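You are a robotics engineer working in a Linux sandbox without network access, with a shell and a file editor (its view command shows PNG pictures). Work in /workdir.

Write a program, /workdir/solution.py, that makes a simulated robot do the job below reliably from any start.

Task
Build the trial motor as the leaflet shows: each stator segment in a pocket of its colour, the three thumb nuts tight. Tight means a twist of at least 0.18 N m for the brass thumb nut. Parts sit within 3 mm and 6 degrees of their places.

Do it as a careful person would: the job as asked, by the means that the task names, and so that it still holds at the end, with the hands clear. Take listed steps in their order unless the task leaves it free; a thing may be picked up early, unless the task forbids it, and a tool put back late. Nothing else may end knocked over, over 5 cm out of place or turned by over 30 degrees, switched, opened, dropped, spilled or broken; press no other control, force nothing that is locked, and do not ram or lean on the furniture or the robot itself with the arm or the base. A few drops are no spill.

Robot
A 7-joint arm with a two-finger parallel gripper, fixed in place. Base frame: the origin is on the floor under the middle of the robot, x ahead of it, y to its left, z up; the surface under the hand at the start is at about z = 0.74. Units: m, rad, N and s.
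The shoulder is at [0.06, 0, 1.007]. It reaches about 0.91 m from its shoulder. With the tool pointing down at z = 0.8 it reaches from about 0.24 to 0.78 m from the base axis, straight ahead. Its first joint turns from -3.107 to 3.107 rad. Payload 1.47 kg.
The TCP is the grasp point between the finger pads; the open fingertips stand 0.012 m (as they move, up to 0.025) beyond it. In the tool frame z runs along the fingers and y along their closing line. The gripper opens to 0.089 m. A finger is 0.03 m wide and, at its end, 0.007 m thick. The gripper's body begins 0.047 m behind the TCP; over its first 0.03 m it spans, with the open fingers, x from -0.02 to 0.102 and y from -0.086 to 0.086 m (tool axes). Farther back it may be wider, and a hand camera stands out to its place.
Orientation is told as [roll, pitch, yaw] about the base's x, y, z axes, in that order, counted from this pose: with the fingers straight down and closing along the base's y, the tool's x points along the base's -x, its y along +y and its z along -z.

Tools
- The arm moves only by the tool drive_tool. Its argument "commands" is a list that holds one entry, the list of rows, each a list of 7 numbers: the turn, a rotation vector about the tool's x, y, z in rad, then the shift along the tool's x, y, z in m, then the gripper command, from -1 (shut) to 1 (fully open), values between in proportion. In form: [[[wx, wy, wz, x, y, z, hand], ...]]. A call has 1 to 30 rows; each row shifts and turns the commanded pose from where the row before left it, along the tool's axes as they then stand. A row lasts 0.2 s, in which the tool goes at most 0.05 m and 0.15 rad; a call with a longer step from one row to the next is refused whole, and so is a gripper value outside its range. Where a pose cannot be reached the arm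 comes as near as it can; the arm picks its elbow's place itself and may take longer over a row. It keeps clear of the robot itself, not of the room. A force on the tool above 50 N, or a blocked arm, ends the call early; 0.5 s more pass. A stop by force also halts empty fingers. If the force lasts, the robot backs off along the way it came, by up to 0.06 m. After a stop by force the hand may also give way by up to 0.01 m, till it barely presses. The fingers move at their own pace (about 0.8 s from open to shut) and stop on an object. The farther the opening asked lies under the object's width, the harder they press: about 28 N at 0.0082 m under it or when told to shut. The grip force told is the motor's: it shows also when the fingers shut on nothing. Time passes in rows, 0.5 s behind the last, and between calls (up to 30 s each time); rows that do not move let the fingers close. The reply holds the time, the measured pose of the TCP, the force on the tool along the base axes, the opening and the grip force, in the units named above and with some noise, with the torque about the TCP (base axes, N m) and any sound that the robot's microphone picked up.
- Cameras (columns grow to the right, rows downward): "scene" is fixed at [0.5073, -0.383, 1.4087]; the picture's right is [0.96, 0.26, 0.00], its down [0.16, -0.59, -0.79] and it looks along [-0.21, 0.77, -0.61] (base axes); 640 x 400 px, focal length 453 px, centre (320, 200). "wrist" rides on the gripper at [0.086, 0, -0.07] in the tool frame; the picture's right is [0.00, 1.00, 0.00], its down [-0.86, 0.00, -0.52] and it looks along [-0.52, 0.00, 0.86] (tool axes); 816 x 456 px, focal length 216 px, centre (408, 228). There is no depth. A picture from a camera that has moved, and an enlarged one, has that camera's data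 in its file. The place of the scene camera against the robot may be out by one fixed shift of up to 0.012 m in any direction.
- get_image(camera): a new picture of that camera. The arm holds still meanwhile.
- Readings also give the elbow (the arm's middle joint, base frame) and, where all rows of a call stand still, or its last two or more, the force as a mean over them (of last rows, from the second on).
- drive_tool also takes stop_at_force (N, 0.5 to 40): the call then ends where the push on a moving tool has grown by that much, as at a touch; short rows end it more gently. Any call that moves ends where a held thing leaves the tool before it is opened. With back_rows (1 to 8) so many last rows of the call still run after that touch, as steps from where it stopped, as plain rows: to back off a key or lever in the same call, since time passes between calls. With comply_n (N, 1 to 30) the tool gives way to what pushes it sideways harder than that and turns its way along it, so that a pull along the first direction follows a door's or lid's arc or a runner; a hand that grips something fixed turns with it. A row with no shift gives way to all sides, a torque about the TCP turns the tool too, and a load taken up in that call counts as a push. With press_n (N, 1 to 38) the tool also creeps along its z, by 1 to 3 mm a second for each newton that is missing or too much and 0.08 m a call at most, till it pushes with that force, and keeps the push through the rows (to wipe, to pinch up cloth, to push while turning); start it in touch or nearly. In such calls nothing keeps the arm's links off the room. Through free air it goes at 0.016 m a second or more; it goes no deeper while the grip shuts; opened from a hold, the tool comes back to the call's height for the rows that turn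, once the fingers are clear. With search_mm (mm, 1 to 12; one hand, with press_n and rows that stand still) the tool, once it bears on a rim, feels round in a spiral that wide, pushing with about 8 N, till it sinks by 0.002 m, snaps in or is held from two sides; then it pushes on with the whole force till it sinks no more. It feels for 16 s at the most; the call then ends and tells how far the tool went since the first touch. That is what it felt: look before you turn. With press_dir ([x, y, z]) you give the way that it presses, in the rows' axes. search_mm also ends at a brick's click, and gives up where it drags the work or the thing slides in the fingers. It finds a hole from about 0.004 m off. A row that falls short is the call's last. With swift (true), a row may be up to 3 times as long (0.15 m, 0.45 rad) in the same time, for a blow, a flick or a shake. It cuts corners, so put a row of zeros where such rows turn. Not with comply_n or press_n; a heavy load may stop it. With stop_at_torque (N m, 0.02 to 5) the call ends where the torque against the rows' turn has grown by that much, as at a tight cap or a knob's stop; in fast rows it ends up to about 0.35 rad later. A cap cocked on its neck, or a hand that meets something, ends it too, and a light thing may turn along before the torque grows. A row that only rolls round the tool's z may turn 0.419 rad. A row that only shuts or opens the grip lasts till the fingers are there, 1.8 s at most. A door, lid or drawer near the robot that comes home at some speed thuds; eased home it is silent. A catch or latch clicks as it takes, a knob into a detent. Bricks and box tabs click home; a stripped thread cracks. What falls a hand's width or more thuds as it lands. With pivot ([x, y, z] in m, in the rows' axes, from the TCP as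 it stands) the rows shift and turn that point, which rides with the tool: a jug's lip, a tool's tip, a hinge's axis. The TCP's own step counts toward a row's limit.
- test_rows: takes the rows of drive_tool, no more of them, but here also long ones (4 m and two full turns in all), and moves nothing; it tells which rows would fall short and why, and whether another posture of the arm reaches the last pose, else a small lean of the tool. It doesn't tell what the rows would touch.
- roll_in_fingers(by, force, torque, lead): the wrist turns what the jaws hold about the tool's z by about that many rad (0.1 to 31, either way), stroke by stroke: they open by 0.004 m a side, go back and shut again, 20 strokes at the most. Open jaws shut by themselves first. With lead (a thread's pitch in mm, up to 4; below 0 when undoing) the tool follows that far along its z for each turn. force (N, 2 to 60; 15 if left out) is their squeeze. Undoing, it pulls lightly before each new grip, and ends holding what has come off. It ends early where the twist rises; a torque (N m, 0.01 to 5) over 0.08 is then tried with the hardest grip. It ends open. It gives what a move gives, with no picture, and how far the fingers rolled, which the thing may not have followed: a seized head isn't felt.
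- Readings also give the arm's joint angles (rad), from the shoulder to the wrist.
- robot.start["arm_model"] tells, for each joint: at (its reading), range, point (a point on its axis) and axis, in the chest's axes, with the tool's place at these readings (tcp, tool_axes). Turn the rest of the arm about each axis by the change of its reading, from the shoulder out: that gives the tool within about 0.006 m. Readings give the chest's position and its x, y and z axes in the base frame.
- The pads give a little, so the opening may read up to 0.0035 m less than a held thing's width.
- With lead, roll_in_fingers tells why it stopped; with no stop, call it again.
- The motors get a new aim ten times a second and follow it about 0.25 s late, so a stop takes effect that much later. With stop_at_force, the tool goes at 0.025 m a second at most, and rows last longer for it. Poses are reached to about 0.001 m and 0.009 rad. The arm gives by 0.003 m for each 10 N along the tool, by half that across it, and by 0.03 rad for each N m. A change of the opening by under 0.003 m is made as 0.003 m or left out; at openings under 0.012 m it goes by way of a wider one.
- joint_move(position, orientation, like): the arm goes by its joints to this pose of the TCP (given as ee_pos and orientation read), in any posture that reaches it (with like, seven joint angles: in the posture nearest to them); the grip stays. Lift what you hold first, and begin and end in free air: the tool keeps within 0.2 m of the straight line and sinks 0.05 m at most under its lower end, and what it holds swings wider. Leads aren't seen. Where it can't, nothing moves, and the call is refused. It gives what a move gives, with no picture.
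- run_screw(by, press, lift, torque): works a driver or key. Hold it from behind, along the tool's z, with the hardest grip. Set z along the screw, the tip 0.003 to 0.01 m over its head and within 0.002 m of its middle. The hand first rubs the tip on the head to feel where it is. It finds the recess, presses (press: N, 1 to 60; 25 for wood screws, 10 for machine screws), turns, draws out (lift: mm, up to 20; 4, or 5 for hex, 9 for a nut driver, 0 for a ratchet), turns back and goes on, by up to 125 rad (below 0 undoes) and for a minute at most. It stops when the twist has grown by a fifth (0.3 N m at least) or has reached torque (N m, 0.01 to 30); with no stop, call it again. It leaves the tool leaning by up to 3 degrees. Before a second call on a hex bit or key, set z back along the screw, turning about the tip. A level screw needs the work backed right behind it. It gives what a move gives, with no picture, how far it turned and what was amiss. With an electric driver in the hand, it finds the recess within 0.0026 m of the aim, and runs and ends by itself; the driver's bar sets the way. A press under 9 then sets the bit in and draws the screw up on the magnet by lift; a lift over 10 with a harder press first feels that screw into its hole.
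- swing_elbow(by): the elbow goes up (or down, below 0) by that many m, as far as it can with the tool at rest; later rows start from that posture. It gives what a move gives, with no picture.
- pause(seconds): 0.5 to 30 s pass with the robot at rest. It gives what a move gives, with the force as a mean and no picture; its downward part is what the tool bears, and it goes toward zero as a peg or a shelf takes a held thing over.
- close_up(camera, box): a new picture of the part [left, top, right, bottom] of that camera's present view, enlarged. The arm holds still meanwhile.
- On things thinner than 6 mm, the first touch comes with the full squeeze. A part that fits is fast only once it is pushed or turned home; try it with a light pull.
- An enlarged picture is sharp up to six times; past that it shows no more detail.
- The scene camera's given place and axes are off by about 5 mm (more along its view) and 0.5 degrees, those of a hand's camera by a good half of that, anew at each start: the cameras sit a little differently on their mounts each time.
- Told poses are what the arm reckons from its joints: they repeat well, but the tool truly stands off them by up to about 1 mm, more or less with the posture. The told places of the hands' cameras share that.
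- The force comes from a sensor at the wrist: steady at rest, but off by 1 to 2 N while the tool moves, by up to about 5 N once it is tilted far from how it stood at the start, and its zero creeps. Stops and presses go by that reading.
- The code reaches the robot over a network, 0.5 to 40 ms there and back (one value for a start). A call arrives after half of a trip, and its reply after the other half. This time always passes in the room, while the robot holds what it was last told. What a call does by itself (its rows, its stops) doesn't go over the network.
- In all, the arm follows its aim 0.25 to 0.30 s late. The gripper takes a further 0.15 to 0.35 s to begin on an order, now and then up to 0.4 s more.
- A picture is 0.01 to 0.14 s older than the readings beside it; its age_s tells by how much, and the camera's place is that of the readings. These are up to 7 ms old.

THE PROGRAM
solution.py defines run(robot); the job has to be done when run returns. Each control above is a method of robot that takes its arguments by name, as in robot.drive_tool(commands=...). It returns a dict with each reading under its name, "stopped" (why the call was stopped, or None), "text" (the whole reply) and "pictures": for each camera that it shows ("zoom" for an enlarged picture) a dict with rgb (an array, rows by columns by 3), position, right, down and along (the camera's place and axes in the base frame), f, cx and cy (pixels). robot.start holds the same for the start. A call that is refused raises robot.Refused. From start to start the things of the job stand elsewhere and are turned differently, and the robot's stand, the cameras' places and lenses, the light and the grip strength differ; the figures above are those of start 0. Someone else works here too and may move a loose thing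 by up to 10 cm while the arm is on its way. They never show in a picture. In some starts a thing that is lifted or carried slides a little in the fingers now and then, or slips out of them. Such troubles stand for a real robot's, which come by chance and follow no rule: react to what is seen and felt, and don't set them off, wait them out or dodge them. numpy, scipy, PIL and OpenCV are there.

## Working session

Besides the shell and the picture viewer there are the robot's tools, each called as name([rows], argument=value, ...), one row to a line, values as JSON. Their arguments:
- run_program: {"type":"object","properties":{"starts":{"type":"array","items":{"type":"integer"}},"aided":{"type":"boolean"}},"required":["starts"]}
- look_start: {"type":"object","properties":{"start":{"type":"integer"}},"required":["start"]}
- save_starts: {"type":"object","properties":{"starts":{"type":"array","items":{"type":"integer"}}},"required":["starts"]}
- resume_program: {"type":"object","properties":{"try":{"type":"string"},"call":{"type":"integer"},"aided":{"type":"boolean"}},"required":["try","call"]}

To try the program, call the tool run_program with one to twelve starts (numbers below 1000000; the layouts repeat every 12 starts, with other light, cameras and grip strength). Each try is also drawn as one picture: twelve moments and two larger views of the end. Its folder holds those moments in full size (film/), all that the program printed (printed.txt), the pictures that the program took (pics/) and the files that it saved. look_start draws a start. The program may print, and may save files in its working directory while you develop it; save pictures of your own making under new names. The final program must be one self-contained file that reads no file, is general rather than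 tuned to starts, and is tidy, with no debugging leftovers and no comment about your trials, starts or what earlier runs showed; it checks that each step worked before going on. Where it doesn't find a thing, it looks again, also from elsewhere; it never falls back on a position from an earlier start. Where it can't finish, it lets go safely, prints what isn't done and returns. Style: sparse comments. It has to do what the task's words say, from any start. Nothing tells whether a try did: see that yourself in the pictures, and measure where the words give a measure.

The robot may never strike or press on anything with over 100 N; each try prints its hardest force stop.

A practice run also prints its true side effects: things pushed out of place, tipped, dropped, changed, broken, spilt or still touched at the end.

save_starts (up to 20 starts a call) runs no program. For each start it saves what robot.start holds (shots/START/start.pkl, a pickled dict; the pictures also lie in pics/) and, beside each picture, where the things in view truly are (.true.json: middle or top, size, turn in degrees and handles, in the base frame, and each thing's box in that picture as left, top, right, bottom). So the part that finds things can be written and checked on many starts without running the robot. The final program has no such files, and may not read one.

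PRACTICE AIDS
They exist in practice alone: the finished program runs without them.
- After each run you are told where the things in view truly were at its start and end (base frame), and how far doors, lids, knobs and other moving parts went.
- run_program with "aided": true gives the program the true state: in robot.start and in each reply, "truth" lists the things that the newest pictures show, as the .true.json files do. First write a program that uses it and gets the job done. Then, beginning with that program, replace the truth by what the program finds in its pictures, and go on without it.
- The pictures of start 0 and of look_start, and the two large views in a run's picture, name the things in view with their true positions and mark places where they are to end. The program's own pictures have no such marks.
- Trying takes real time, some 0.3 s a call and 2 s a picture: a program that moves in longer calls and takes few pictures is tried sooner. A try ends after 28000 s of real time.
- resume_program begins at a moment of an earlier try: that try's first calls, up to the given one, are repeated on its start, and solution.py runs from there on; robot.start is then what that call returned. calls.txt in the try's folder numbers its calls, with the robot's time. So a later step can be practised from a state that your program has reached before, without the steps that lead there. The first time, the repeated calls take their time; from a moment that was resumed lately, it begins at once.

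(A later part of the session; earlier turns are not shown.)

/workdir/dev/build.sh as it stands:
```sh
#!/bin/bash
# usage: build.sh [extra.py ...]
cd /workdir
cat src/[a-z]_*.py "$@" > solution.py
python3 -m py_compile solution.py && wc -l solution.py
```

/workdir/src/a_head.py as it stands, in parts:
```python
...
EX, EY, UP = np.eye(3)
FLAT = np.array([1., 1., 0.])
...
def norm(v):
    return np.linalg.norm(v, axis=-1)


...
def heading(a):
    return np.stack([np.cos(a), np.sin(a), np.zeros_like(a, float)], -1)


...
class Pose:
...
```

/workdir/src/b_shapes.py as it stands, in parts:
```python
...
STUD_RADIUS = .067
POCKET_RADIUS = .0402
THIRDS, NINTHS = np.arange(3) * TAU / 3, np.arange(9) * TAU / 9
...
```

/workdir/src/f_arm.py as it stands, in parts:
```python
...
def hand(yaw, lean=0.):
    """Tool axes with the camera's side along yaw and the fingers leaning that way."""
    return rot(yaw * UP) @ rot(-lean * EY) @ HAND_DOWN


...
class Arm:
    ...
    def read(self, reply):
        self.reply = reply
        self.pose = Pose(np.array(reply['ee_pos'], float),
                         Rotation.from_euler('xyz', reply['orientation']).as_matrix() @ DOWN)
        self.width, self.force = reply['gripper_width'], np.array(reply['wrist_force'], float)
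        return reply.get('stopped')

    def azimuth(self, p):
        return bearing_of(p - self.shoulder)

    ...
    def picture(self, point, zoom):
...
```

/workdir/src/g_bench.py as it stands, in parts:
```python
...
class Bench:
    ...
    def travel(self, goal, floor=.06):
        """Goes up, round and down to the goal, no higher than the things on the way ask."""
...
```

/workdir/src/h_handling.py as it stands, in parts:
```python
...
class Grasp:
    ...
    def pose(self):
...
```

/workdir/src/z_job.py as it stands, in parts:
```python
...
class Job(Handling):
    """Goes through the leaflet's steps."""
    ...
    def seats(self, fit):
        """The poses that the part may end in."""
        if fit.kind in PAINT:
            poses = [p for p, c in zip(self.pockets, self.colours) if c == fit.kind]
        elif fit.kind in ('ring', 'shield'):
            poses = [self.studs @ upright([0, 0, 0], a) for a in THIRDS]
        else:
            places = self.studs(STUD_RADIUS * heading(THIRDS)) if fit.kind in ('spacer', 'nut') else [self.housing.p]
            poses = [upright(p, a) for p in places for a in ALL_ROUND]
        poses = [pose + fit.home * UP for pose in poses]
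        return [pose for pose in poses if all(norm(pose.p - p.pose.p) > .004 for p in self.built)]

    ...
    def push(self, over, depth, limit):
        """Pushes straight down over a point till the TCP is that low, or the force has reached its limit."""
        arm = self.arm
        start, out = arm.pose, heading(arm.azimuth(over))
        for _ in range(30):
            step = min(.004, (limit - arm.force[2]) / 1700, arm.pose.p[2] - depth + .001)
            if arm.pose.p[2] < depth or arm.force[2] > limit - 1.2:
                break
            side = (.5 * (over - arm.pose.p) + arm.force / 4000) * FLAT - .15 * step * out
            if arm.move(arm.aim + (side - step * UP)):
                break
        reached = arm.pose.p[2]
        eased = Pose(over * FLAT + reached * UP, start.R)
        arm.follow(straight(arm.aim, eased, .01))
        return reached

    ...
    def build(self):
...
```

```bash
cd /workdir; ls runs/017_start9; head -78 runs/017_start9/log.txt | cut -c1-230
```

```text
calls.txt
film
film.png
log.txt
pics
printed.txt
solution.py
#31 t69 touch 784.0 expected 784.4
#31 t69 measure_housing mount [-1.6  2.2 -3.4  2.7 -0.7  7.9] H [448.2 307.6 740. ] 5.0 studs 65.0 plate 45.0 brybrybry CAL=[-0.00162, 0.00218, -0.00341, 0.00267, -0.00067, 0.00795, 0.44819, 0.30759, 0.73999, 0.08737, 0.98684, 1.0
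#31 t69 take_stock 19 shi82(644,209) rin100(461,72) rot100(639,-69) red98(117,577) red85(580,423) red76(537,501) yel100(390,448) yel100(241,504) yel84(201,599) blu96(123,418) blu89(312,519) blu92(194,341) bea100(150,507) bea100(34
#33 t86 notice bea97(340,205) | 19
#33 t86 approach bea97(340,205) lean 0.00 cost 0 open 48 direct 1 true-est [0.9 0.6 0. ] yaw 152.0 tilt 0
#37 t91 take w31.9 F[-0.1  0.1 -0.7] q[-0.3 -0.   0.1]
#39 t94 measure_load 0.94 d[-0.3  0.5  0.2] r[ 0.   0.1 -0. ] w31.9 true-est [ 1.1 -0.1  0.3] yaw 118.0 tilt 0
#41 t97 foot 27.6 F[0.3 0.1 0.6]
#47 t102 push left -1.1 F[-0.4  0.2  0.4] w31.9
#62 t115 push left 2.0 F[-0.6  0.   0.9] w0.0
#65 t118 press_home proud 0.1
#66 t118 inspect bearing 0.79 high -0.6 true-est [0.8 0.4 0. ] yaw 118.0 tilt 0
#68 t124 notice red89(118,577) bea100(150,507) | 18
#68 t124 approach red89(118,577) lean 0.00 cost 0 open 46 direct 1 true-est [ 0.4 -0.3 -0.1] yaw 20.0 tilt 0
#74 t130 take w29.9 F[-0.1  0.1 -2. ] q[-0.   0.   1.1]
#76 t135 measure_load 0.81 d[ 0.7  0.5 -0.1] r[ 0.1  0.  -0.2] w29.9 true-est [ 0.6 -0.2 -0.5] yaw -45.0 tilt 0
#79 t139 foot 39.5 F[ 1.5  0.6 -0.6]
#82 t142 inspect red 0.88 high -0.1 true-est [ 1.4 -0.   0. ] yaw -45.0 tilt 0
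#84 t145 notice red100(579,423) red86(538,500) | 17
#84 t145 approach red86(538,500) lean 0.00 cost 0 open 46 direct 1 true-est [ 0.9  0.6 -0.1] yaw -23.0 tilt 0
#90 t153 take w29.9 F[-0.1  0.  -1.8] q[-0.2  0.2  1.1]
#92 t158 measure_load 0.75 d[-0.4 -0.6 -0.2] r[-0.1 -0.  -0.1] w29.9 true-est [ 0.8  0.1 -0.4] yaw 75.0 tilt 0
#95 t162 foot 38.6 F[-0.1  0.  -1.7]
#98 t165 inspect red 0.90 high 0.1 true-est [0.6 0.  0. ] yaw 75.0 tilt 0
#100 t169 notice red89(580,423) | 16
#100 t169 approach red89(580,423) lean 0.00 cost 0 open 46 direct 0 true-est [ 0.9 -0.1 -0.1] yaw 39.0 tilt 0
#104 t174 take w29.9 F[-0.1  0.  -1.7] q[-0.2  0.1 -0.1]
#111 t185 put_down red100(572,414) q[-0.4  0.3  1.4]
#114 t192 notice red93(572,413) | 16
#114 t192 approach red93(572,413) lean 0.00 cost 0 open 46 direct 1 true-est [ 1.1  0.2 -0.1] yaw -51.0 tilt 0
#119 t198 take w29.9 F[ 0.1  0.3 -1.9] q[ 0.1 -0.1 -1.5]
#121 t204 measure_load 0.82 d[-0.9  0.3 -0.2] r[0.  0.1 0.2] w29.9 true-est [-0.   0.6 -0.3] yaw -165.0 tilt 0
#123 t207 foot 39.3 F[ 1.3  0.1 -2. ]
#126 t210 inspect red 0.88 high 0.4 true-est [0.4 0.2 0. ] yaw -165.0 tilt 0
#128 t214 notice yel93(390,448) blu83(312,519) | 15
#128 t214 approach yel93(390,448) lean 0.00 cost 0 open 46 direct 1 true-est [ 1.1 -0.1 -0.1] yaw -146.0 tilt 0
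#133 t220 take w29.9 F[ 0.  -0.1 -1.9] q[-0.  -0.   0.4]
#135 t223 measure_load 0.82 d[ 0.2 -0.3 -0.2] r[-0.  -0.  -0.3] w29.9 true-est [ 0.2  0.2 -0.7] yaw -125.0 tilt 0
#137 t227 foot 38.1 F[ 0.  -0.3 -1.5]
#140 t229 inspect yellow 0.89 high 0.4 true-est [0.9 0.5 0. ] yaw -125.0 tilt 0
#142 t233 notice blu95(311,519) yel90(241,504) yel85(201,599) | 14
#142 t233 approach yel90(241,504) lean 0.00 cost 0 open 46 direct 1 true-est [ 0.8 -0.  -0.1] yaw 30.0 tilt 0
#147 t240 take w29.9 F[ 0.1  0.1 -1.7] q[ 0.1 -0.   0.7]
#149 t244 measure_load 0.81 d[-0.   0.2 -0.2] r[ 0.  -0.1  0.1] w29.9 true-est [ 0.5 -0.  -0.7] yaw -5.0 tilt 0
#152 t248 foot 39.5 F[ 0.1  0.9 -0.9]
#155 t250 inspect yellow 0.12 high 3.8 true-est [1.3 3.4 2. ] yaw -5.0 tilt 9
#157 t254 notice yel89(201,599) blu81(312,519) bea67(150,507) | 13
#157 t254 approach yel89(201,599) lean 0.00 cost 0 open 46 direct 1 true-est [ 0.4 -0.4 -0.1] yaw 13.0 tilt 0
#162 t261 take w29.9 F[ 0.2 -0.1 -1.3] q[ 0.  -0.   1.1]
#164 t266 measure_load 0.83 d[ 0.9 -0.5 -0.2] r[-0.  -0.1  0. ] w29.9 true-est [ 0.7 -0.4 -0.4] yaw 115.0 tilt 0
#166 t269 foot 39.4 F[ 0.3 -1.  -1.2]
#169 t272 inspect yellow 0.76 high 0.0 true-est [0.2 0.4 0. ] yaw 115.0 tilt 0
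#171 t276 notice blu85(312,519) | 12
#171 t276 approach blu85(312,519) lean 0.00 cost 0 open 46 direct 1 true-est [ 0.6 -0.3 -0.2] yaw 129.0 tilt 0
#179 t284 take w29.9 F[ 0.3  0.  -1.6] q[ 0.2 -0.2 -1. ]
#181 t288 measure_load 0.79 d[ 0.6 -0.5 -0.1] r[-0.1 -0.1  0.1] w29.9 true-est [ 0.5  0.6 -0.1] yaw 155.0 tilt 0
#183 t291 foot 41.4 F[-0.4 -0.7  3.2]
#186 t294 inspect blue 0.74 high 0.2 true-est [-0.2 -0.2  0. ] yaw 155.0 tilt 0
#188 t299 notice blu97(192,341) blu86(122,418) bea93(149,506) | 11
#188 t299 approach blu86(122,418) lean 0.00 cost 0 open 46 direct 1 true-est [ 1.2 -0.4 -0.1] yaw -175.0 tilt 0
#193 t305 take w29.9 F[ 0.4  0.  -1.6] q[ 0.6 -0.1 -1.7]
#195 t311 measure_load 0.78 d[-1.9 -0.4 -0.2] r[ 0.  -0.1 -0.3] w29.9 true-est [ 0.7  0.3 -0.9] yaw 35.0 tilt 1
#197 t315 foot 39.6 F[ 0.8  0.7 -1.1]
#200 t317 inspect blue 0.80 high 1.1 true-est [0.9 0.5 0. ] yaw 35.0 tilt 0
#202 t321 notice blu86(193,341) | 10
#202 t321 approach blu86(193,341) lean 0.00 cost 0 open 46 direct 1 true-est [ 0.3 -0.2 -0.1] yaw 38.0 tilt 0
#207 t327 take w29.9 F[ 0.3  0.1 -1.5] q[0.5 0.1 0.5]
#209 t332 measure_load 0.81 d[ 1.2  0.4 -0.2] r[ 0.  -0.1  0.1] w29.9 true-est [ 0.3  0.7 -0.4] yaw -85.0 tilt 0
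#211 t336 foot 38.8 F[ 1.  -0.6 -1.5]
#214 t338 inspect blue 0.82 high 1.1 true-est [ 1.8 -0.1  0. ] yaw -85.0 tilt 0
#216 t343 notice rot93(639,-69) nut88(693,-18) nut81(728,-139) spa87(616,-143) | 9
#216 t343 approach rot93(639,-69) lean 0.00 cost 0 open 28 direct 0 true-est [ 0.4 -0.2  0. ] yaw 6.0 tilt 0
#224 t353 take w12.1 F[ 0.3  0.  -5. ] q[-0.2  0.1  2. ]
#230 t363 put_down rot100(615,-67) q[-0.2  0.1  1.5]
#232 t365 notice rot89(616,-67) nut94(693,-18) spa87(615,-143) | 9
#232 t365 approach rot89(616,-67) lean 0.00 cost 0 open 28 direct 0 true-est [ 0.7 -0.1  0. ] yaw 37.0 tilt 0
#236 t371 take w12.1 F[ 0.1  0.4 -4.9] q[-0.2  0.1  1.6]
#244 t382 put_down rot100(595,-64) q[-0.2  0.   1.5]
```

```bash
cd /workdir; python3 - <<'E'
s=open('src/z_job.py').read()
s=s.replace("if all(norm(pose.p - p.pose.p) > .004 for p in self.built)]","if all(p.kind.name != fit.kind or norm(pose.p - p.pose.p) > .01 for p in self.built)]")
s=s.replace("step = min(.004, (limit","step = min(.006, (limit")
open('src/z_job.py','w').write(s)
s=open('src/b_shapes.py').read().replace("POCKET_RADIUS = .0402","POCKET_RADIUS = .0409"); open('src/b_shapes.py','w').write(s)
E
dev/build.sh dev/log.py; grep -E "inspect|RAISES|!!|~~|cpu" runs/017_start3/log.txt | cut -c1-150 | head -20; ls runs/017_start9/pics | sed -n 1,200p | grep png | tr '\n' ' ' | cut -c1-600
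```

```text
1447 solution.py
#70 t125 inspect bearing 0.82 high -0.9 true-est [0.5 1.2 0.1] yaw 49.0 tilt 0
#86 t149 inspect red 0.88 high -0.0 true-est [-0.7  0.7  0.1] yaw 75.0 tilt 0
#102 t170 inspect red 0.88 high 0.1 true-est [ 0.1 -0.   0.1] yaw -165.0 tilt 0
#116 t191 inspect red 0.88 high -0.2 true-est [1.  0.7 0.1] yaw -45.0 tilt 0
#132 t212 inspect yellow 0.75 high 0.7 true-est [-0.1  1.1  0.1] yaw -5.0 tilt 0
#147 t232 inspect yellow 0.82 high 1.5 true-est [0.6 0.2 0.1] yaw -125.0 tilt 0
#163 t257 inspect yellow 0.86 high 0.4 true-est [-0.1  0.1  0.1] yaw 115.0 tilt 0
#176 t277 inspect blue 0.72 high 1.6 true-est [1.4 0.7 0.1] yaw -85.0 tilt 0
#191 t299 inspect blue 0.69 high 0.5 true-est [0.5 1.2 0.1] yaw 35.0 tilt 0
#217 t340 inspect blue 0.72 high 0.7 true-est [ 0.5 -0.4  0.1] yaw 155.0 tilt 0
cpu 40
000_scene.png 000_wrist.png 004_zoom.png 006_zoom.png 009_zoom.png 011_zoom.png 014_zoom.png 016_zoom.png 019_zoom.png 021_zoom.png 024_zoom.png 026_zoom.png 029_zoom.png 031_zoom.png 034_zoom.png 042_zoom.png 049_zoom.png 080_zoom.png 083_zoom.png 092_zoom.png 099_zoom.png 101_zoom.png 111_zoom.png 117_zoom.png 120_zoom.png 136_zoom.png 144_zoom.png 149_zoom.png 151_zoom.png 159_zoom.png 165_zoom.png 167_zoom.png 175_zoom.png 181_zoom.png 184_zoom.png 191_zoom.png 197_zoom.png 199_zoom.png 210_zoom.png 215_zoom.png 218_zoom.png 225_zoom.png 231_zoom.png 233_zoom.png 240_zoom.png 246_zoom.png 
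```

run_program(starts=[1,2,4,7,8,10], aided=true)

```text
start 1: the program ran to its end; ended at 1016 s after 565 calls; force stops 0; side effects: none; picture: runs/018_start1/film.png
truly, at the start (base frame, m): trial motor housing middle [0.535, 0.15, 0.794], turned -90.0 degrees; red stator segment middle [0.42, 0.212, 0.762], turned -99.0 degrees; yellow stator segment middle [0.383, 0.305, 0.762], turned -13.0 degrees; blue stator segment middle [0.502, 0.421, 0.762], turned -105.0 degrees; red stator segment middle [0.569, 0.39, 0.762], turned 73.0 degrees; yellow stator segment middle [0.426, 0.424, 0.762], turned -61.0 degrees; blue stator segment middle [0.607, 0.588, 0.762], turned 0.0 degrees; red stator segment middle [0.411, 0.585, 0.762], turned -130.0 degrees; yellow stator segment middle [0.461, 0.318, 0.762], turned -121.0 degrees; blue stator segment middle [0.653, 0.437, 0.762], turned 59.0 degrees; motor bearing middle [0.645, 0.244, 0.748], turned 135.0 degrees; motor bearing middle [0.339, 0.195, 0.748], turned 38.0 degrees; magnet rotor middle [0.811, -0.165, 0.799], turned -84.0 degrees; terminal ring middle [0.392, 0.06, 0.749], turned 0.0 degrees; three-armed end shield middle [0.58, -0.021, 0.749], turned -162.0 degrees; white spacer middle [0.648, -0.147, 0.748], turned 160.0 degrees
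truly, at the end (base frame, m): trial motor housing middle [0.535, 0.15, 0.794], turned -90.0 degrees; red stator segment middle [0.576, 0.149, 0.792], turned -90.0 degrees; yellow stator segment middle [0.542, 0.11, 0.792], turned -170.0 degrees; blue stator segment middle [0.502, 0.421, 0.762], turned -105.0 degrees; red stator segment middle [0.515, 0.185, 0.792], turned 29.0 degrees; yellow stator segment middle [0.567, 0.176, 0.792], turned -50.0 degrees; blue stator segment middle [0.607, 0.588, 0.762], turned 0.0 degrees; red stator segment middle [0.514, 0.114, 0.792], turned 150.0 degrees; yellow stator segment middle [0.426, 0.338, 0.755], turned -121.0 degrees; blue stator segment middle [0.653, 0.437, 0.762], turned 59.0 degrees; motor bearing middle [0.535, 0.149, 0.77], turned 90.0 degrees; motor bearing middle [0.358, 0.271, 0.748], turned 45.0 degrees; magnet rotor middle [0.811, -0.165, 0.799], turned -84.0 degrees; terminal ring middle [0.392, 0.06, 0.749], turned 0.0 degrees; three-armed end shield middle [0.58, -0.021, 0.749], turned -162.0 degrees; white spacer middle [0.648, -0.147, 0.748], turned 160.0 degrees
Trying again, as the bearing is not between the fingers.
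Trying again, as the yellow has left the fingers.
Trying again, as the yellow is not found.
Trying again, as the yellow is not found.
Trying again, as the yellow is not found.
Stopped, as the yellow could not be fitted. Not done: yellow, blue, blue, blue, rotor, ring, spacer, spacer, spacer, shield, bearing, nut, nut, nut.

start 2: the program ran to its end; ended at 652 s after 436 calls; force stops 0; side effects: none; picture: runs/018_start2/film.png
truly, at the start (base frame, m): trial motor housing middle [0.535, 0.1, 0.794], turned -90.0 degrees; red stator segment middle [0.366, 0.419, 0.762], turned 145.0 degrees; yellow stator segment middle [0.513, -0.013, 0.762], turned -9.0 degrees; blue stator segment middle [0.616, 0.497, 0.762], turned 85.0 degrees; red stator segment middle [0.671, 0.002, 0.762], turned 11.0 degrees; yellow stator segment middle [0.571, 0.215, 0.762], turned -71.0 degrees; blue stator segment middle [0.73, 0.344, 0.762], turned 114.0 degrees; red stator segment middle [0.691, 0.253, 0.762], turned 108.0 degrees; yellow stator segment middle [0.645, 0.155, 0.762], turned -159.0 degrees; blue stator segment middle [0.47, 0.323, 0.762], turned -43.0 degrees; motor bearing middle [0.464, 0.391, 0.748], turned -99.0 degrees; motor bearing middle [0.673, 0.068, 0.748], turned 46.0 degrees; magnet rotor middle [0.605, -0.379, 0.799], turned -174.0 degrees; terminal ring middle [0.394, -0.2, 0.749], turned 33.0 degrees; three-armed end shield middle [0.573, -0.133, 0.749], turned -92.0 degrees; white spacer middle [0.333, 0.032, 0.748], turned 121.0 degrees
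truly, at the end (base frame, m): trial motor housing middle [0.535, 0.1, 0.794], turned -90.0 degrees; red stator segment middle [0.515, 0.065, 0.792], turned 150.0 degrees; yellow stator segment middle [0.498, 0.113, 0.792], turned 70.0 degrees; blue stator segment middle [0.542, 0.14, 0.792], turned -10.0 degrees; red stator segment middle [0.515, 0.136, 0.792], turned 30.0 degrees; yellow stator segment middle [0.566, 0.126, 0.792], turned -50.0 degrees; blue stator segment middle [0.566, 0.074, 0.792], turned -131.0 degrees; motor bearing middle [0.536, 0.1, 0.852], turned 45.0 degrees; magnet rotor middle [0.536, 0.1, 0.819], turned -130.0 degrees; terminal ring middle [0.523, 0.1, 0.822], turned 150.0 degrees; three-armed end shield middle [0.542, 0.088, 0.843], turned -90.0 degrees; white spacer middle [0.484, 0.143, 0.826], turned 173.0 degrees; brass thumb nut middle [0.372, 0.095, 0.748], turned -108.0 degrees; brass thumb nut middle [0.493, -0.331, 0.748], turned -83.0 degrees; brass thumb nut middle [0.419, -0.345, 0.748], turned -2.0 degrees
Trying again, as the arm was stopped: stopped in row 1: the held thing left the tool; the commanded pose is now the measured one.
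Trying again, as the arm was stopped: the arm fell short.
Trying again, as the arm was stopped: the arm fell short.
Trying again, as the arm was stopped: the arm fell short.
Stopped, as the bearing could not be fitted. Not done: bearing, nut, nut, nut.

start 4: the program ran to its end; ended at 1176 s after 488 calls; force stops 0; side effects: none; picture: runs/018_start4/film.png
truly, at the start (base frame, m): trial motor housing middle [0.484, 0.343, 0.794], turned -45.0 degrees; red stator segment middle [0.339, 0.413, 0.762], turned -72.0 degrees; yellow stator segment middle [0.213, 0.519, 0.762], turned -130.0 degrees; blue stator segment middle [0.324, 0.263, 0.762], turned -44.0 degrees; red stator segment middle [0.603, 0.466, 0.762], turned -136.0 degrees; yellow stator segment middle [0.193, 0.459, 0.762], turned -129.0 degrees; blue stator segment middle [0.103, 0.446, 0.762], turned 134.0 degrees; red stator segment middle [0.368, 0.565, 0.762], turned -141.0 degrees; yellow stator segment middle [0.489, 0.516, 0.762], turned 56.0 degrees; blue stator segment middle [0.324, 0.609, 0.762], turned 2.0 degrees; motor bearing middle [0.569, 0.418, 0.748], turned -106.0 degrees; motor bearing middle [0.386, 0.46, 0.748], turned 59.0 degrees; magnet rotor middle [0.874, 0.324, 0.799], turned -164.0 degrees; terminal ring middle [0.542, 0.129, 0.749], turned -55.0 degrees; three-armed end shield middle [0.704, 0.262, 0.749], turned -62.0 degrees; white spacer middle [0.724, -0.041, 0.748], turned -99.0 degrees
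truly, at the end (base frame, m): trial motor housing middle [0.484, 0.343, 0.794], turned -45.0 degrees; red stator segment middle [0.444, 0.354, 0.792], turned 75.0 degrees; yellow stator segment middle [0.518, 0.32, 0.792], turned -125.0 degrees; blue stator segment middle [0.524, 0.347, 0.792], turned -85.0 degrees; red stator segment middle [0.513, 0.372, 0.792], turned -45.0 degrees; yellow stator segment middle [0.448, 0.326, 0.792], turned 115.0 degrees; blue stator segment middle [0.467, 0.307, 0.792], turned 155.0 degrees; red stator segment middle [0.495, 0.304, 0.792], turned -165.0 degrees; yellow stator segment middle [0.488, 0.384, 0.792], turned -6.0 degrees; blue stator segment middle [0.461, 0.377, 0.792], turned 35.0 degrees; motor bearing middle [0.485, 0.344, 0.852], turned -105.0 degrees; magnet rotor middle [0.485, 0.344, 0.819], turned -136.0 degrees; terminal ring middle [0.496, 0.339, 0.822], turned -45.0 degrees; three-armed end shield middle [0.497, 0.339, 0.843], turned -45.0 degrees; white spacer middle [0.523, 0.288, 0.826], turned 6.0 degrees; brass thumb nut middle [0.513, 0.404, 0.848], turned -141.0 degrees
Trying again, as the bearing is not between the fingers.
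The motor is built.

start 7: the program ran to its end; ended at 1237 s after 753 calls; force stops 0; side effects: none; picture: runs/018_start7/film.png
truly, at the start (base frame, m): trial motor housing middle [0.414, 0.414, 0.794], turned -45.0 degrees; red stator segment middle [0.238, 0.634, 0.762], turned 121.0 degrees; yellow stator segment middle [0.321, 0.57, 0.762], turned 26.0 degrees; blue stator segment middle [0.502, 0.554, 0.762], turned -83.0 degrees; red stator segment middle [0.313, 0.287, 0.762], turned -131.0 degrees; yellow stator segment middle [0.433, 0.667, 0.762], turned 62.0 degrees; blue stator segment middle [0.137, 0.629, 0.762], turned 50.0 degrees; red stator segment middle [0.281, 0.382, 0.762], turned 45.0 degrees; yellow stator segment middle [0.027, 0.658, 0.762], turned 42.0 degrees; blue stator segment middle [0.184, 0.516, 0.762], turned 130.0 degrees; motor bearing middle [0.035, 0.563, 0.748], turned 45.0 degrees; motor bearing middle [0.574, 0.285, 0.748], turned 141.0 degrees; magnet rotor middle [0.69, 0.284, 0.799], turned -120.0 degrees; terminal ring middle [0.47, 0.207, 0.749], turned -30.0 degrees; three-armed end shield middle [0.606, 0.422, 0.749], turned -113.0 degrees; white spacer middle [0.645, 0.137, 0.748], turned 85.0 degrees
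truly, at the end (base frame, m): trial motor housing middle [0.414, 0.414, 0.794], turned -45.0 degrees; red stator segment middle [0.374, 0.424, 0.792], turned 76.0 degrees; yellow stator segment middle [0.417, 0.455, 0.792], turned -5.0 degrees; blue stator segment middle [0.454, 0.417, 0.792], turned -86.0 degrees; red stator segment middle [0.424, 0.375, 0.792], turned -165.0 degrees; yellow stator segment middle [0.447, 0.39, 0.792], turned -125.0 degrees; blue stator segment middle [0.39, 0.448, 0.792], turned 35.0 degrees; red stator segment middle [0.442, 0.442, 0.792], turned -45.0 degrees; yellow stator segment middle [0.377, 0.397, 0.792], turned 115.0 degrees; blue stator segment middle [0.23, 0.468, 0.755], turned 135.0 degrees; motor bearing middle [0.414, 0.414, 0.77], turned -15.0 degrees; motor bearing middle [0.574, 0.285, 0.748], turned 141.0 degrees; magnet rotor middle [0.69, 0.284, 0.799], turned -120.0 degrees; terminal ring middle [0.47, 0.207, 0.749], turned -30.0 degrees; three-armed end shield middle [0.606, 0.422, 0.749], turned -113.0 degrees; white spacer middle [0.645, 0.137, 0.748], turned 85.0 degrees
Trying again, as the bearing is not between the fingers.
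Trying again, as the blue has left the fingers.
Trying again, as the blue has left the fingers.
Trying again, as the blue is not found.
Trying again, as the blue is not found.
Trying again, as the blue is not found.
Stopped, as the blue could not be fitted. Not done: blue, rotor, ring, spacer, spacer, spacer, shield, bearing, nut, nut, nut.

start 8: the program ran to its end; ended at 1083 s after 611 calls; force stops 0; side effects: none; picture: runs/018_start8/film.png
truly, at the start (base frame, m): trial motor housing middle [0.535, 0.15, 0.794], turned -90.0 degrees; red stator segment middle [0.39, 0.239, 0.762], turned -167.0 degrees; yellow stator segment middle [0.393, 0.515, 0.762], turned -66.0 degrees; blue stator segment middle [0.7, 0.512, 0.762], turned -126.0 degrees; red stator segment middle [0.398, 0.361, 0.762], turned 118.0 degrees; yellow stator segment middle [0.412, 0.447, 0.762], turned 129.0 degrees; blue stator segment middle [0.329, 0.266, 0.762], turned -111.0 degrees; red stator segment middle [0.507, 0.294, 0.762], turned -22.0 degrees; yellow stator segment middle [0.615, 0.443, 0.762], turned 127.0 degrees; blue stator segment middle [0.601, 0.292, 0.762], turned -130.0 degrees; motor bearing middle [0.69, 0.344, 0.748], turned -75.0 degrees; motor bearing middle [0.578, 0.366, 0.748], turned 47.0 degrees; magnet rotor middle [0.367, 0.046, 0.799], turned 28.0 degrees; terminal ring middle [0.463, -0.117, 0.749], turned 2.0 degrees; three-armed end shield middle [0.643, -0.043, 0.749], turned -118.0 degrees; white spacer middle [0.538, -0.227, 0.748], turned -30.0 degrees
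truly, at the end (base frame, m): trial motor housing middle [0.535, 0.15, 0.794], turned -90.0 degrees; red stator segment middle [0.416, 0.272, 0.752], turned 95.0 degrees; yellow stator segment middle [0.393, 0.515, 0.762], turned -66.0 degrees; blue stator segment middle [0.7, 0.512, 0.762], turned -126.0 degrees; red stator segment middle [0.515, 0.115, 0.792], turned 150.0 degrees; yellow stator segment middle [0.412, 0.447, 0.762], turned 129.0 degrees; blue stator segment middle [0.329, 0.266, 0.762], turned -111.0 degrees; red stator segment middle [0.576, 0.15, 0.792], turned -90.0 degrees; yellow stator segment middle [0.615, 0.443, 0.762], turned 127.0 degrees; blue stator segment middle [0.601, 0.292, 0.762], turned -130.0 degrees; motor bearing middle [0.69, 0.344, 0.748], turned -75.0 degrees; motor bearing middle [0.536, 0.15, 0.77], turned -4.0 degrees; magnet rotor middle [0.367, 0.046, 0.799], turned 28.0 degrees; terminal ring middle [0.463, -0.117, 0.749], turned 2.0 degrees; three-armed end shield middle [0.643, -0.043, 0.749], turned -118.0 degrees; brass thumb nut middle [0.36, -0.26, 0.748], turned 157.0 degrees
Trying again, as the red has left the fingers.
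Trying again, as the red is not found.
Trying again, as the red is not found.
Trying again, as the red is not found.
Stopped, as the red could not be fitted. Not done: red, yellow, yellow, yellow, blue, blue, blue, rotor, ring, spacer, spacer, spacer, shield, bearing, nut, nut, nut.

start 10: the program ran to its end; ended at 1219 s after 476 calls; force stops 0; side effects: none; picture: runs/018_start10/film.png
truly, at the start (base frame, m): trial motor housing middle [0.449, 0.449, 0.794], turned -45.0 degrees; red stator segment middle [0.232, 0.708, 0.762], turned 140.0 degrees; yellow stator segment middle [0.178, 0.624, 0.762], turned -15.0 degrees; blue stator segment middle [0.306, 0.516, 0.762], turned -53.0 degrees; red stator segment middle [0.374, 0.553, 0.762], turned 150.0 degrees; yellow stator segment middle [0.158, 0.792, 0.762], turned -141.0 degrees; blue stator segment middle [0.564, 0.513, 0.762], turned -120.0 degrees; red stator segment middle [0.067, 0.689, 0.762], turned -83.0 degrees; yellow stator segment middle [0.438, 0.611, 0.762], turned -70.0 degrees; blue stator segment middle [0.262, 0.598, 0.762], turned -66.0 degrees; motor bearing middle [0.14, 0.501, 0.748], turned 81.0 degrees; motor bearing middle [0.263, 0.381, 0.748], turned -53.0 degrees; magnet rotor middle [0.83, 0.162, 0.799], turned -123.0 degrees; terminal ring middle [0.531, 0.247, 0.749], turned -137.0 degrees; three-armed end shield middle [0.644, 0.393, 0.749], turned -42.0 degrees; white spacer middle [0.735, -0.012, 0.748], turned 59.0 degrees
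truly, at the end (base frame, m): trial motor housing middle [0.449, 0.449, 0.794], turned -45.0 degrees; red stator segment middle [0.478, 0.478, 0.792], turned -45.0 degrees; yellow stator segment middle [0.452, 0.489, 0.792], turned -5.0 degrees; red stator segment middle [0.41, 0.46, 0.792], turned 75.0 degrees; yellow stator segment middle [0.412, 0.431, 0.792], turned 115.0 degrees; blue stator segment middle [0.426, 0.482, 0.792], turned 35.0 degrees; red stator segment middle [0.459, 0.41, 0.792], turned -165.0 degrees; yellow stator segment middle [0.483, 0.426, 0.792], turned -125.0 degrees; blue stator segment middle [0.489, 0.453, 0.792], turned -85.0 degrees; motor bearing middle [0.449, 0.449, 0.852], turned 45.0 degrees; magnet rotor middle [0.449, 0.449, 0.819], turned -93.0 degrees; terminal ring middle [0.439, 0.441, 0.822], turned -165.0 degrees; three-armed end shield middle [0.462, 0.445, 0.843], turned -45.0 degrees; white spacer middle [0.488, 0.394, 0.826], turned 89.0 degrees; white spacer middle [0.383, 0.444, 0.826], turned 104.0 degrees; white spacer middle [0.478, 0.51, 0.826], turned -10.0 degrees
Trying again, as the spacer is not between the fingers.
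The motor is built.
```

```bash
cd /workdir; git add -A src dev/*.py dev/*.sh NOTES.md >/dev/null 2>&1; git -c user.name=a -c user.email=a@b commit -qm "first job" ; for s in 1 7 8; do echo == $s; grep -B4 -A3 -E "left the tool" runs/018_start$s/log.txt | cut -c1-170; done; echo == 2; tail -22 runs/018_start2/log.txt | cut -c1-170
```

```text
== 1
#163 t268 inspect yellow 0.87 high 0.6 true-est [-0.1  1.5 -0.1] yaw -170.0 tilt 0
#165 t272 notice yel90(461,317) | 14
#165 t272 approach yel90(461,317) lean 0.00 cost 0 open 46 direct 1 true-est [-0.3  0.9 -0.2] yaw -121.0 tilt 0
#171 t279 take w30.0 F[-0.1 -0.1 -1.8] q[ 0.6 -0.3 -0.1]
   !! #172 drive_tool stopped in row 3: the held thing left the tool; the commanded pose is now the measured one
#190 t306 take_stock 12 shi84(589,-13) rin100(381,53) yel66(416,340) blu91(502,419) blu85(654,435) bea100(358,270) nut87(404,-280) nut87(463,-137) nut90(515,-202) spa100(
#192 t316 notice bea98(357,270) | 12
#194 t322 notice blu85(502,419) bea100(358,270) | 11
== 7
#214 t337 inspect blue 0.75 high 1.1 true-est [-0.9 -1.  -0.2] yaw -86.0 tilt 0
#216 t341 notice blu87(183,516) | 11
#216 t341 approach blu87(183,516) lean 0.00 cost 0 open 46 direct 1 true-est [ 0.  -0.2 -0.3] yaw 130.0 tilt 0
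#221 t347 take w30.0 F[ 0.6 -0.2 -1.4] q[ 0.4 -0.3 -0.8]
   !! #222 drive_tool stopped in row 8: the held thing left the tool; the commanded pose is now the measured one
#226 t356 notice blu86(137,629) | 10
#226 t356 approach blu86(137,629) lean 0.00 cost 0 open 46 direct 1 true-est [-0.7 -0.4 -0.4] yaw 50.0 tilt 0
#230 t361 take w30.0 F[ 0.7  0.  -1.6] q[ 0.3 -0.2  0.7]
--
#253 t393 take_stock 10 shi80(606,435) rin100(457,208) rot90(691,284) blu79(255,492) bea98(575,285) nut100(588,151) nut100(772,163) nut76(801,48) spa100(645,137) spa100(7
#255 t403 notice blu88(255,492) | 10
#255 t403 approach blu88(255,492) lean 0.00 cost 0 open 46 direct 1 true-est [-0.7 -1.1 -0.3] yaw 130.0 tilt 0
#259 t408 take w30.0 F[ 0.5 -0.3 -1.8] q[ 0.2 -0.1  2.1]
   !! #260 drive_tool stopped in row 4: the held thing left the tool; the commanded pose is now the measured one
#278 t436 take_stock 9 shi84(606,435) rin100(457,208) rot98(690,284) bea100(574,285) nut90(802,49) nut77(588,151) nut74(773,163) spa98(645,137) spa87(719,43) sta100(715,2
#295 t466 take_stock 9 shi77(606,436) rin100(457,208) rot100(691,284) bea100(575,285) nut92(588,152) nut98(802,50) nut83(773,163) spa100(645,137) spa100(719,43) sta100(71
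#311 t492 take_stock 9 shi80(606,436) rin100(457,208) rot95(691,284) bea100(574,285) nut100(801,50) nut96(588,153) nut81(772,163) spa100(645,137) spa92(719,43) sta100(715
== 8
#97 t160 inspect red 0.89 high 0.2 true-est [ 1.1 -0.1  0. ] yaw 150.0 tilt 0
#100 t169 notice blu98(328,266) red90(389,238) | 16
#100 t169 approach red90(389,238) lean 0.00 cost 0 open 46 direct 1 true-est [ 0.3  0.6 -0.1] yaw -167.0 tilt 0
#106 t176 take w29.9 F[-0.1  0.2 -1.6] q[ 0.2 -0.  -2.7]
   !! #107 drive_tool stopped in row 5: the held thing left the tool; the commanded pose is now the measured one
#125 t205 take_stock 15 shi81(642,-30) rin100(452,-123) rot98(366,46) yel92(616,441) yel87(393,515) yel66(412,446) blu92(328,266) blu79(601,291) bea90(691,343) nut85(362,
#141 t233 take_stock 16 shi91(643,-29) rin100(452,-122) rot100(367,47) yel84(391,515) yel76(411,446) yel58(617,440) blu90(329,267) blu80(699,511) blu63(600,292) bea100(69
#158 t264 take_stock 15 shi82(642,-30) rin100(451,-122) rot100(366,46) yel84(391,515) yel80(613,442) yel69(411,446) blu76(327,267) blu77(600,292) bea96(689,343) nut100(66
== 2
#333 t517 approach shi78(567,-123) lean 0.00 cost 0 open 60 direct 1 true-est [-10.6 -14.8  -0.4] yaw -92.0 tilt 0
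#337 t522 take w43.3 F[-0.6  0.2 -1. ] q[-0.9  0.7 -0.5]
#339 t526 measure_load 0.80 d[ 0.1  1.  -0.4] r[ 0.1 -0.2 -0.3] w43.3 true-est [-10.7 -14.7   0. ] yaw -90.0 tilt 0
#341 t529 foot 94.4 F[-0.4 -0.1 -0.5]
#344 t532 inspect shield 0.65 high 0.2 true-est [-10.4 -15.3  -0.3] yaw -90.0 tilt 0
#346 t535 notice bea83(672,66) | 4
#346 t535 approach bea83(672,66) lean 0.00 cost 0 open 48 direct 1 true-est [ 0.3  1.3 -0.3] yaw 46.0 tilt 0
#354 t544 take w30.8 F[-0.5  0.2 -0.5] q[-1.   0.9  0.7]
#356 t548 measure_load 0.95 d[-0.1  0.6 -0. ] r[ 0.1 -0.  -0. ] w30.8 true-est [ 0.5  1.5 -0.4] yaw 45.0 tilt 0
#358 t550 foot 131.5 F[-1.  -0.1 -1.7]
#372 t561 push left -1.0 F[-1.   0.1 -2.2] w30.8
#385 t577 push left -0.5 F[0.2 1.5 3.1] w16.4
   !! #386 drive_tool stopped in row 1: the held thing left the tool; the commanded pose is now the measured one
#386 t578 press_home RAISES the arm was stopped: stopped in row 1: the held thing left the tool; the commanded pose is now the measured one [536.1  98.  885.5] w13.3
   ~~ #401 out of reach, approached as far as the arm can: row 6 (row 6: the arm would meet the robot's body; short by 0.009 m and 0.017 rad)
#401 t599 approach RAISES the arm was stopped: the arm fell short [ 151.   440.9 1010.1] w88.9
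   ~~ #404 out of reach, approached as far as the arm can: row 7 (row 7: the arm would meet the robot's body; short by 0.032 m and 0.052 rad)
#404 t603 approach RAISES the arm was stopped: the arm fell short [  77.4  524.9 1033.1] w88.9
#423 t632 take_stock 3 nut98(492,-329) nut83(372,93) nut92(418,-344) sta100(616,-246) leaflet [733.8  36.4 740.3]
   ~~ #432 out of reach, approached as far as the arm can: row 6 (row 6: joint 1 at its end (1 is at the shoulder); short by 0.028 m and 0.052 rad)
#432 t648 approach RAISES the arm was stopped: the arm fell short [ 513.4  393.9 1011.4] w88.9
cpu 40bash: git: command not found
```

```bash
cd /workdir; for s in 1 2 4 7 8 10; do echo == $s; grep -E "measure_load" runs/018_start$s/log.txt | awk '{print}' | sed -E 's/.*measure_load //; s/true-est//; s/ +/ /g; s/r\[[^]]*\]//; s/yaw [-0-9.]+//' | tr '\n' ';' | cut -c1-1500; echo; done
```

```text
== 1
0.94 d[0.5 0.3 0.2]  w31.2 [ 0.2 0.7 -0. ]  tilt 0;0.83 d[ 1. 0.4 -0.2]  w30.0 [-0.9 0.9 -0.3]  tilt 0;0.78 d[ 0.2 -0.2 -0.2]  w30.0 [-0.2 0.1 0.1]  tilt 0;0.78 d[ 0.3 -0.4 -0.2]  w30.0 [-0.5 0.4 -0.8]  tilt 0;0.68 d[ 0. -0.4 -0.2]  w30.0 [-0. 1.2 0.1]  tilt 0;0.83 d[ 0.6 0.3 -0.1]  w30.0 [-0.5 1.1 -0.6]  tilt 0;

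== 2
0.96 d[0.3 0.5 0.3]  w31.2 [-0.5 1.9 -0.4]  tilt 0;0.65 d[0.3 0.8 0. ]  w30.0 [-0.5 2.4 -0.1]  tilt 0;0.61 d[-0.7 1.3 -0.2]  w30.0 [-1.8 2.1 -0.6]  tilt 0;0.78 d[ 0.2 0.2 -0.2]  w30.0 [ 0.3 1.2 -0.6]  tilt 0;0.84 d[ 0.7 0.6 -0.2]  w30.0 [-0.2 2.8 -0.1]  tilt 0;0.83 d[-0.1 1.2 -0.2]  w30.0 [-1.4 2.1 -0.1]  tilt 0;0.66 d[ 0.5 1.3 -0.2]  w30.0 [-1.6 0.4 -0.4]  tilt 0;0.78 d[ 1. 1.7 -0.1]  w30.0 [-2.1 1.8 -0.3]  tilt 1;0.73 d[ 0.6 1.2 -0.1]  w30.0 [-0.7 2.6 -0.6]  tilt 0;0.76 d[-0.7 0.6 -0.1]  w30.0 [0.8 1.4 0.5]  tilt 0;0.98 d[ 1. 0.6 -0.2]  w11.7 [ 0.4 1.8 -0.3]  tilt 0;0.59 d[ 0.5 0.6 -1.2]  w56.2 [-4.9 -4. 2.1]  tilt 1;0.92 d[ 0.1 1. -0. ]  w14.8 [-1.2 1.9 -0.9]  tilt 0;0.86 d[ 0.5 0.6 -0.1]  w14.0 ;0.89 d[-0.6 0.9 -0.1]  w14.0 ;0.80 d[ 0.1 1. -0.4]  w43.3 [-10.7 -14.7 0. ]  tilt 0;0.95 d[-0.1 0.6 -0. ]  w30.8 [ 0.5 1.5 -0.4]  tilt 0;

== 4
0.95 d[-0.6 0.3 -0.1]  w32.1 [ 1. 0. -0.6]  tilt 0;0.82 d[ 0.4 0.1 -0.3]  w30.0 [ 0.3 -0.1 -0.9]  tilt 0;0.76 d[ 0.9 0.1 -0.2]  w30.0 [ 0. -0.2 -0.8]  tilt 0;0.80 d[ 0.6 0.8 -0.2]  w30.0 [ 0.7 -0.2 -0.8]  tilt 0;0.83 d[-0.1 0.2 -0.3]  w30.0 [-0.2 0. -0.4]  tilt 0;0.82 d[-0. -0. -0.3]  w30.0 [ 0.7 -0.4 -0.9]  tilt 0;0.85 d[-0.1 1.1 -0.2]  w30.0 [ 1. -0.4 -0.4]  tilt 0;0.77 d[-0.1 0.8 0. ]  w30.0 [ 0.8 -1.4 0.3]  tilt 0;0.73 d[-0.6 0.3 -0.3]  w30.0 [ 1.1 0.3 -0.1]  tilt 0;0.72 d[-0.5 -0. -0.3]  w30.0 [0.5 1. 0.1]  tilt 1;0.51 d[ 0.3 -0. -0.1]  w12.0 [ 0.5 0.3 -0.2]  tilt 0;0.50 d[-0.2 0.1 -0.6]  w55.2 [ 6.4 -14.4 0.8]  tilt 0;1.00 d[ 0.5 -0.1 -0.2]  w14.7 [ 0.3 0.3 -0.2]  tilt 0;0.96 d[-0.2 -0.2 -0.2]  w14.7 ;1.00 d[-0. 0.3 -0.1]  w14.7 ;0.95 d[-0.2 -0. -0.2]  w14.1 ;0.86 d[ 0.4 0.1 -0.1]  w43.5 [ 5.4 -18.7 -0.9]  tilt 0;0.95 d[-0.1 0.2 0. ]  w32.1 [ 0.6 1.1 -0.6]  tilt 0;0.67 d[-0.4 -0.2 0. ]  w26.1 ;0.60 d[-0.7 0.5 0. ]  w26.4 ;0.74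 d[-0.7 0.1 0. ]  w26.1 ;

== 7
0.95 d[-0.8 -0.9 0.2]  w30.9 [-0.2 -1.2 -0. ]  tilt 0;0.82 d[ 0.2 -0.2 -0.2]  w30.0 [-0.9 -0.4 -0.2]  tilt 0;0.75 d[ 0.4 0.1 -0.1]  w30.0 [-0.5 -1.4 -0.5]  tilt 0;0.85 d[-0.8 -1.1 -0.2]  w30.0 [-0.8 -0.7 -0.5]  tilt 0;0.85 d[-0.5 -0.6 -0.3]  w30.0 [-0.9 -1.1 0.2]  tilt 0;0.84 d[ 0.3 0.2 -0.1]  w30.0 [-0.3 -0.7 -0.4]  tilt 0;0.84 d[ 1.3 -0. -0. ]  w30.0 [-1.2 -1.2 -0.5]  tilt 0;0.86 d[-0.2 0.4 -0.2]  w30.0 [-0.9 -1.3 -0.2]  tilt 0;0.83 d[-0.1 -0.4 -0.1]  w30.0 [-0.5 -1.1 -0.2]  tilt 0;

== 8
0.97 d[-1. 0.1 0.2]  w31.7 [ 1.2 -0.7 0.8]  tilt 0;0.80 d[ 0.5 0.5 -0.2]  w29.9 [ 0.2 -0.6 -0.2]  tilt 0;0.79 d[ 0.2 0.3 -0.2]  w29.9 [ 0.4 -0.2 0. ]  tilt 0;

== 10
0.95 d[-0.6 -0.8 0.4]  w31.9 [ 0.3 -0.5 -1.3]  tilt 0;0.74 d[-0.9 -0.6 -0.1]  w30.0 [ 0.7 0.6 -0.7]  tilt 0;0.69 d[-0.5 -1.2 0.2]  w30.0 [ 1.2 0.1 -1.4]  tilt 0;0.77 d[-0.9 -0.8 -0.1]  w30.0 [ 0.2 -0.5 -1.3]  tilt 1;0.85 d[ 0.1 -0.9 -0. ]  w30.0 [ 0.5 -0.9 -1.1]  tilt 0;0.66 d[ 0.1 -0.7 -0. ]  w30.0 [ 0.8 0.9 -1.2]  tilt 0;0.83 d[-0.4 0. -0.2]  w30.0 [ 0.7 0. -1.1]  tilt 1;0.80 d[ 0.1 -0.3 -0.1]  w30.0 [-1. -0.3 -0.9]  tilt 0;0.78 d[-1. -0.3 -0.1]  w30.0 [ 0.1 -0.3 -0.9]  tilt 0;0.84 d[-0.9 -0.9 -0.2]  w30.0 [ 1. 0.2 -0.8]  tilt 0;0.90 d[-0.4 -0.4 -0.3]  w12.0 [ 1. 0.2 -0.9]  tilt 0;0.27 d[0. 0. 0.]  w55.2 [-14.6 -19. 0.4]  tilt 1;0.98 d[-0.5 -0.5 -0.1]  w14.5 [ 0.7 -0.6 -0.3]  tilt 0;1.00 d[-0.9 -0.8 -0.2]  w14.7 ;0.98 d[ 0.5 -0.5 0.2]  w14.5 ;0.87 d[ 0. -0.4 -0. ]  w43.3 [ 5.9 -19.8 -1.1]  tilt 0;0.94 d[-0.6 -0.4 0.2]  w31.3 [ 1. -0.5 -1.2]  tilt 0;0.60 d[-0.7 -0.1 0. ]  w26.0 ;0.66 d[-0.3 -0.4 0. ]  w26.5 ;0.69 d[ 0.3 -0.5 -0. ]  w26.5 ;
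```

```bash
cd /workdir
grep -o "CAL=.*" runs/018_start{1,7,8}/log.txt; sed -n '170,176p' runs/018_start1/calls.txt
cat > dev/shots.py <<'E'


def run(robot):
    if 'wrist' not in robot.start['pictures']: robot.start['pictures']['wrist']=robot.get_image(camera='wrist')['pictures']['wrist']
    j=Job(robot); a=j.arm; a.asked=.06; j.table=.74
    print(a.reply['joint angles'])
    p=np.array(PLACE)
    for k,(tw,h,back) in enumerate(((-2.4,.13,0.),(-.8,.13,0),(.8,.13,0),(2.4,.13,0),(1.57,.2,.05))):
        yaw=a.azimuth(p)-tw
        j.travel(Pose(p*FLAT+(.74+h)*UP-back*heading(yaw),hand(yaw)),.125)
        d=robot.close_up(camera='wrist',box=[306,171,510,285]) if k<4 else a.picture(p,1.8)
        if k==0:
            print(a.reply['joint angles'],a.pose.p); r=robot.swing_elbow(by=.2); a.read(r); print(r['joint angles'],a.pose.p,r['t'],r['text'][-150:])
        if k==3: print([t for t in d['truth'] if norm(np.array(t['centre'])-p)<.02])
E
(cat dev/shots.py; echo "PLACE=[0.426, 0.338, 0.755]") > /tmp/x.py; dev/build.sh /tmp/x.py
```

```text
runs/018_start1/log.txt:CAL=[-0.00049, 0.00194, 0.00042, 0.0004, -0.00211, 0.00711, 0.53522, 0.14878, 0.74009, -0.00522, 1.36364, 1.39175, 1.41791]
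runs/018_start7/log.txt:CAL=[0.00425, -0.00076, 0.00563, 0.001, 0.00644, -0.00758, 0.41417, 0.41448, 0.74019, 0.0868, 0.88235, 0.91216, 0.91346]
runs/018_start8/log.txt:CAL=[5e-05, -0.00183, 0.00081, 0.00483, -0.00257, 0.00435, 0.53446, 0.15047, 0.73999, -0.00336, 1.10294, 1.04651, 1.02151]
170 278.1 s drive_tool
171 279.0 s drive_tool
172 280.1 s drive_tool
173 281.2 s drive_tool
174 282.8 s drive_tool
175 287.3 s drive_tool
176 287.3 s close_up
1404 solution.py
```

resume_program(try="018_start1", call=174, aided=true)

```text
start 1: the program ran to its end; ended at 305 s after 12 calls; force stops 0; side effects: none; picture: runs/019_start1/film.png
truly, at the start (base frame, m): trial motor housing middle [0.535, 0.15, 0.794], turned -90.0 degrees; red stator segment middle [0.42, 0.212, 0.762], turned -99.0 degrees; yellow stator segment middle [0.383, 0.305, 0.762], turned -13.0 degrees; blue stator segment middle [0.502, 0.421, 0.762], turned -105.0 degrees; red stator segment middle [0.569, 0.39, 0.762], turned 73.0 degrees; yellow stator segment middle [0.426, 0.424, 0.762], turned -61.0 degrees; blue stator segment middle [0.607, 0.588, 0.762], turned 0.0 degrees; red stator segment middle [0.411, 0.585, 0.762], turned -130.0 degrees; yellow stator segment middle [0.461, 0.318, 0.762], turned -121.0 degrees; blue stator segment middle [0.653, 0.437, 0.762], turned 59.0 degrees; motor bearing middle [0.645, 0.244, 0.748], turned 135.0 degrees; motor bearing middle [0.339, 0.195, 0.748], turned 38.0 degrees; magnet rotor middle [0.811, -0.165, 0.799], turned -84.0 degrees; terminal ring middle [0.392, 0.06, 0.749], turned 0.0 degrees; three-armed end shield middle [0.58, -0.021, 0.749], turned -162.0 degrees; white spacer middle [0.648, -0.147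, 0.748], turned 160.0 degrees
truly, at the end (base frame, m): trial motor housing middle [0.535, 0.15, 0.794], turned -90.0 degrees; red stator segment middle [0.576, 0.149, 0.792], turned -90.0 degrees; yellow stator segment middle [0.542, 0.11, 0.792], turned -170.0 degrees; blue stator segment middle [0.502, 0.421, 0.762], turned -105.0 degrees; red stator segment middle [0.515, 0.185, 0.792], turned 29.0 degrees; yellow stator segment middle [0.567, 0.176, 0.792], turned -50.0 degrees; blue stator segment middle [0.607, 0.588, 0.762], turned 0.0 degrees; red stator segment middle [0.514, 0.114, 0.792], turned 150.0 degrees; yellow stator segment middle [0.426, 0.338, 0.755], turned -121.0 degrees; blue stator segment middle [0.653, 0.437, 0.762], turned 59.0 degrees; motor bearing middle [0.535, 0.149, 0.77], turned 90.0 degrees; motor bearing middle [0.358, 0.271, 0.748], turned 45.0 degrees; magnet rotor middle [0.811, -0.165, 0.799], turned -84.0 degrees; terminal ring middle [0.392, 0.06, 0.749], turned 0.0 degrees; three-armed end shield middle [0.58, -0.021, 0.749], turned -162.0 degrees; white spacer middle [0.648, -0.147, 0.748], turned 160.0 degrees
[0.035, 0.215, 0.681, 1.941, -0.155, 1.038, -0.246]
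[-0.155, 0.358, 0.963, 2.059, -0.375, 0.909, -2.129] [0.4265 0.3383 0.87  ]
[-0.031, 0.305, 0.824, 2.063, -0.29, 0.888, -2.19] [0.4264 0.3382 0.87  ] 289.0 each, approached as far as the arm can: row 1
chest position: [0.0001, -0.0001, 1.007]
chest axes: [[1.0, 0.0, 0.0], [0.0, 1.0, 0.0], [0.0, 0.0, 1.0]]
[{'name': 'yellow stator segment', 'centre': [0.426, 0.338, 0.755], 'size': [0.037, 0.03, 0.044], 'yaw': -121.0, 'tilt': 90, 'foot_top_z': [0.74, 0.77]}]
```

```bash
cd /workdir; (cat dev/shots.py; echo "PLACE=[0.416, 0.272, 0.752]") > /tmp/x.py; dev/build.sh /tmp/x.py
```

```text
1404 solution.py
```

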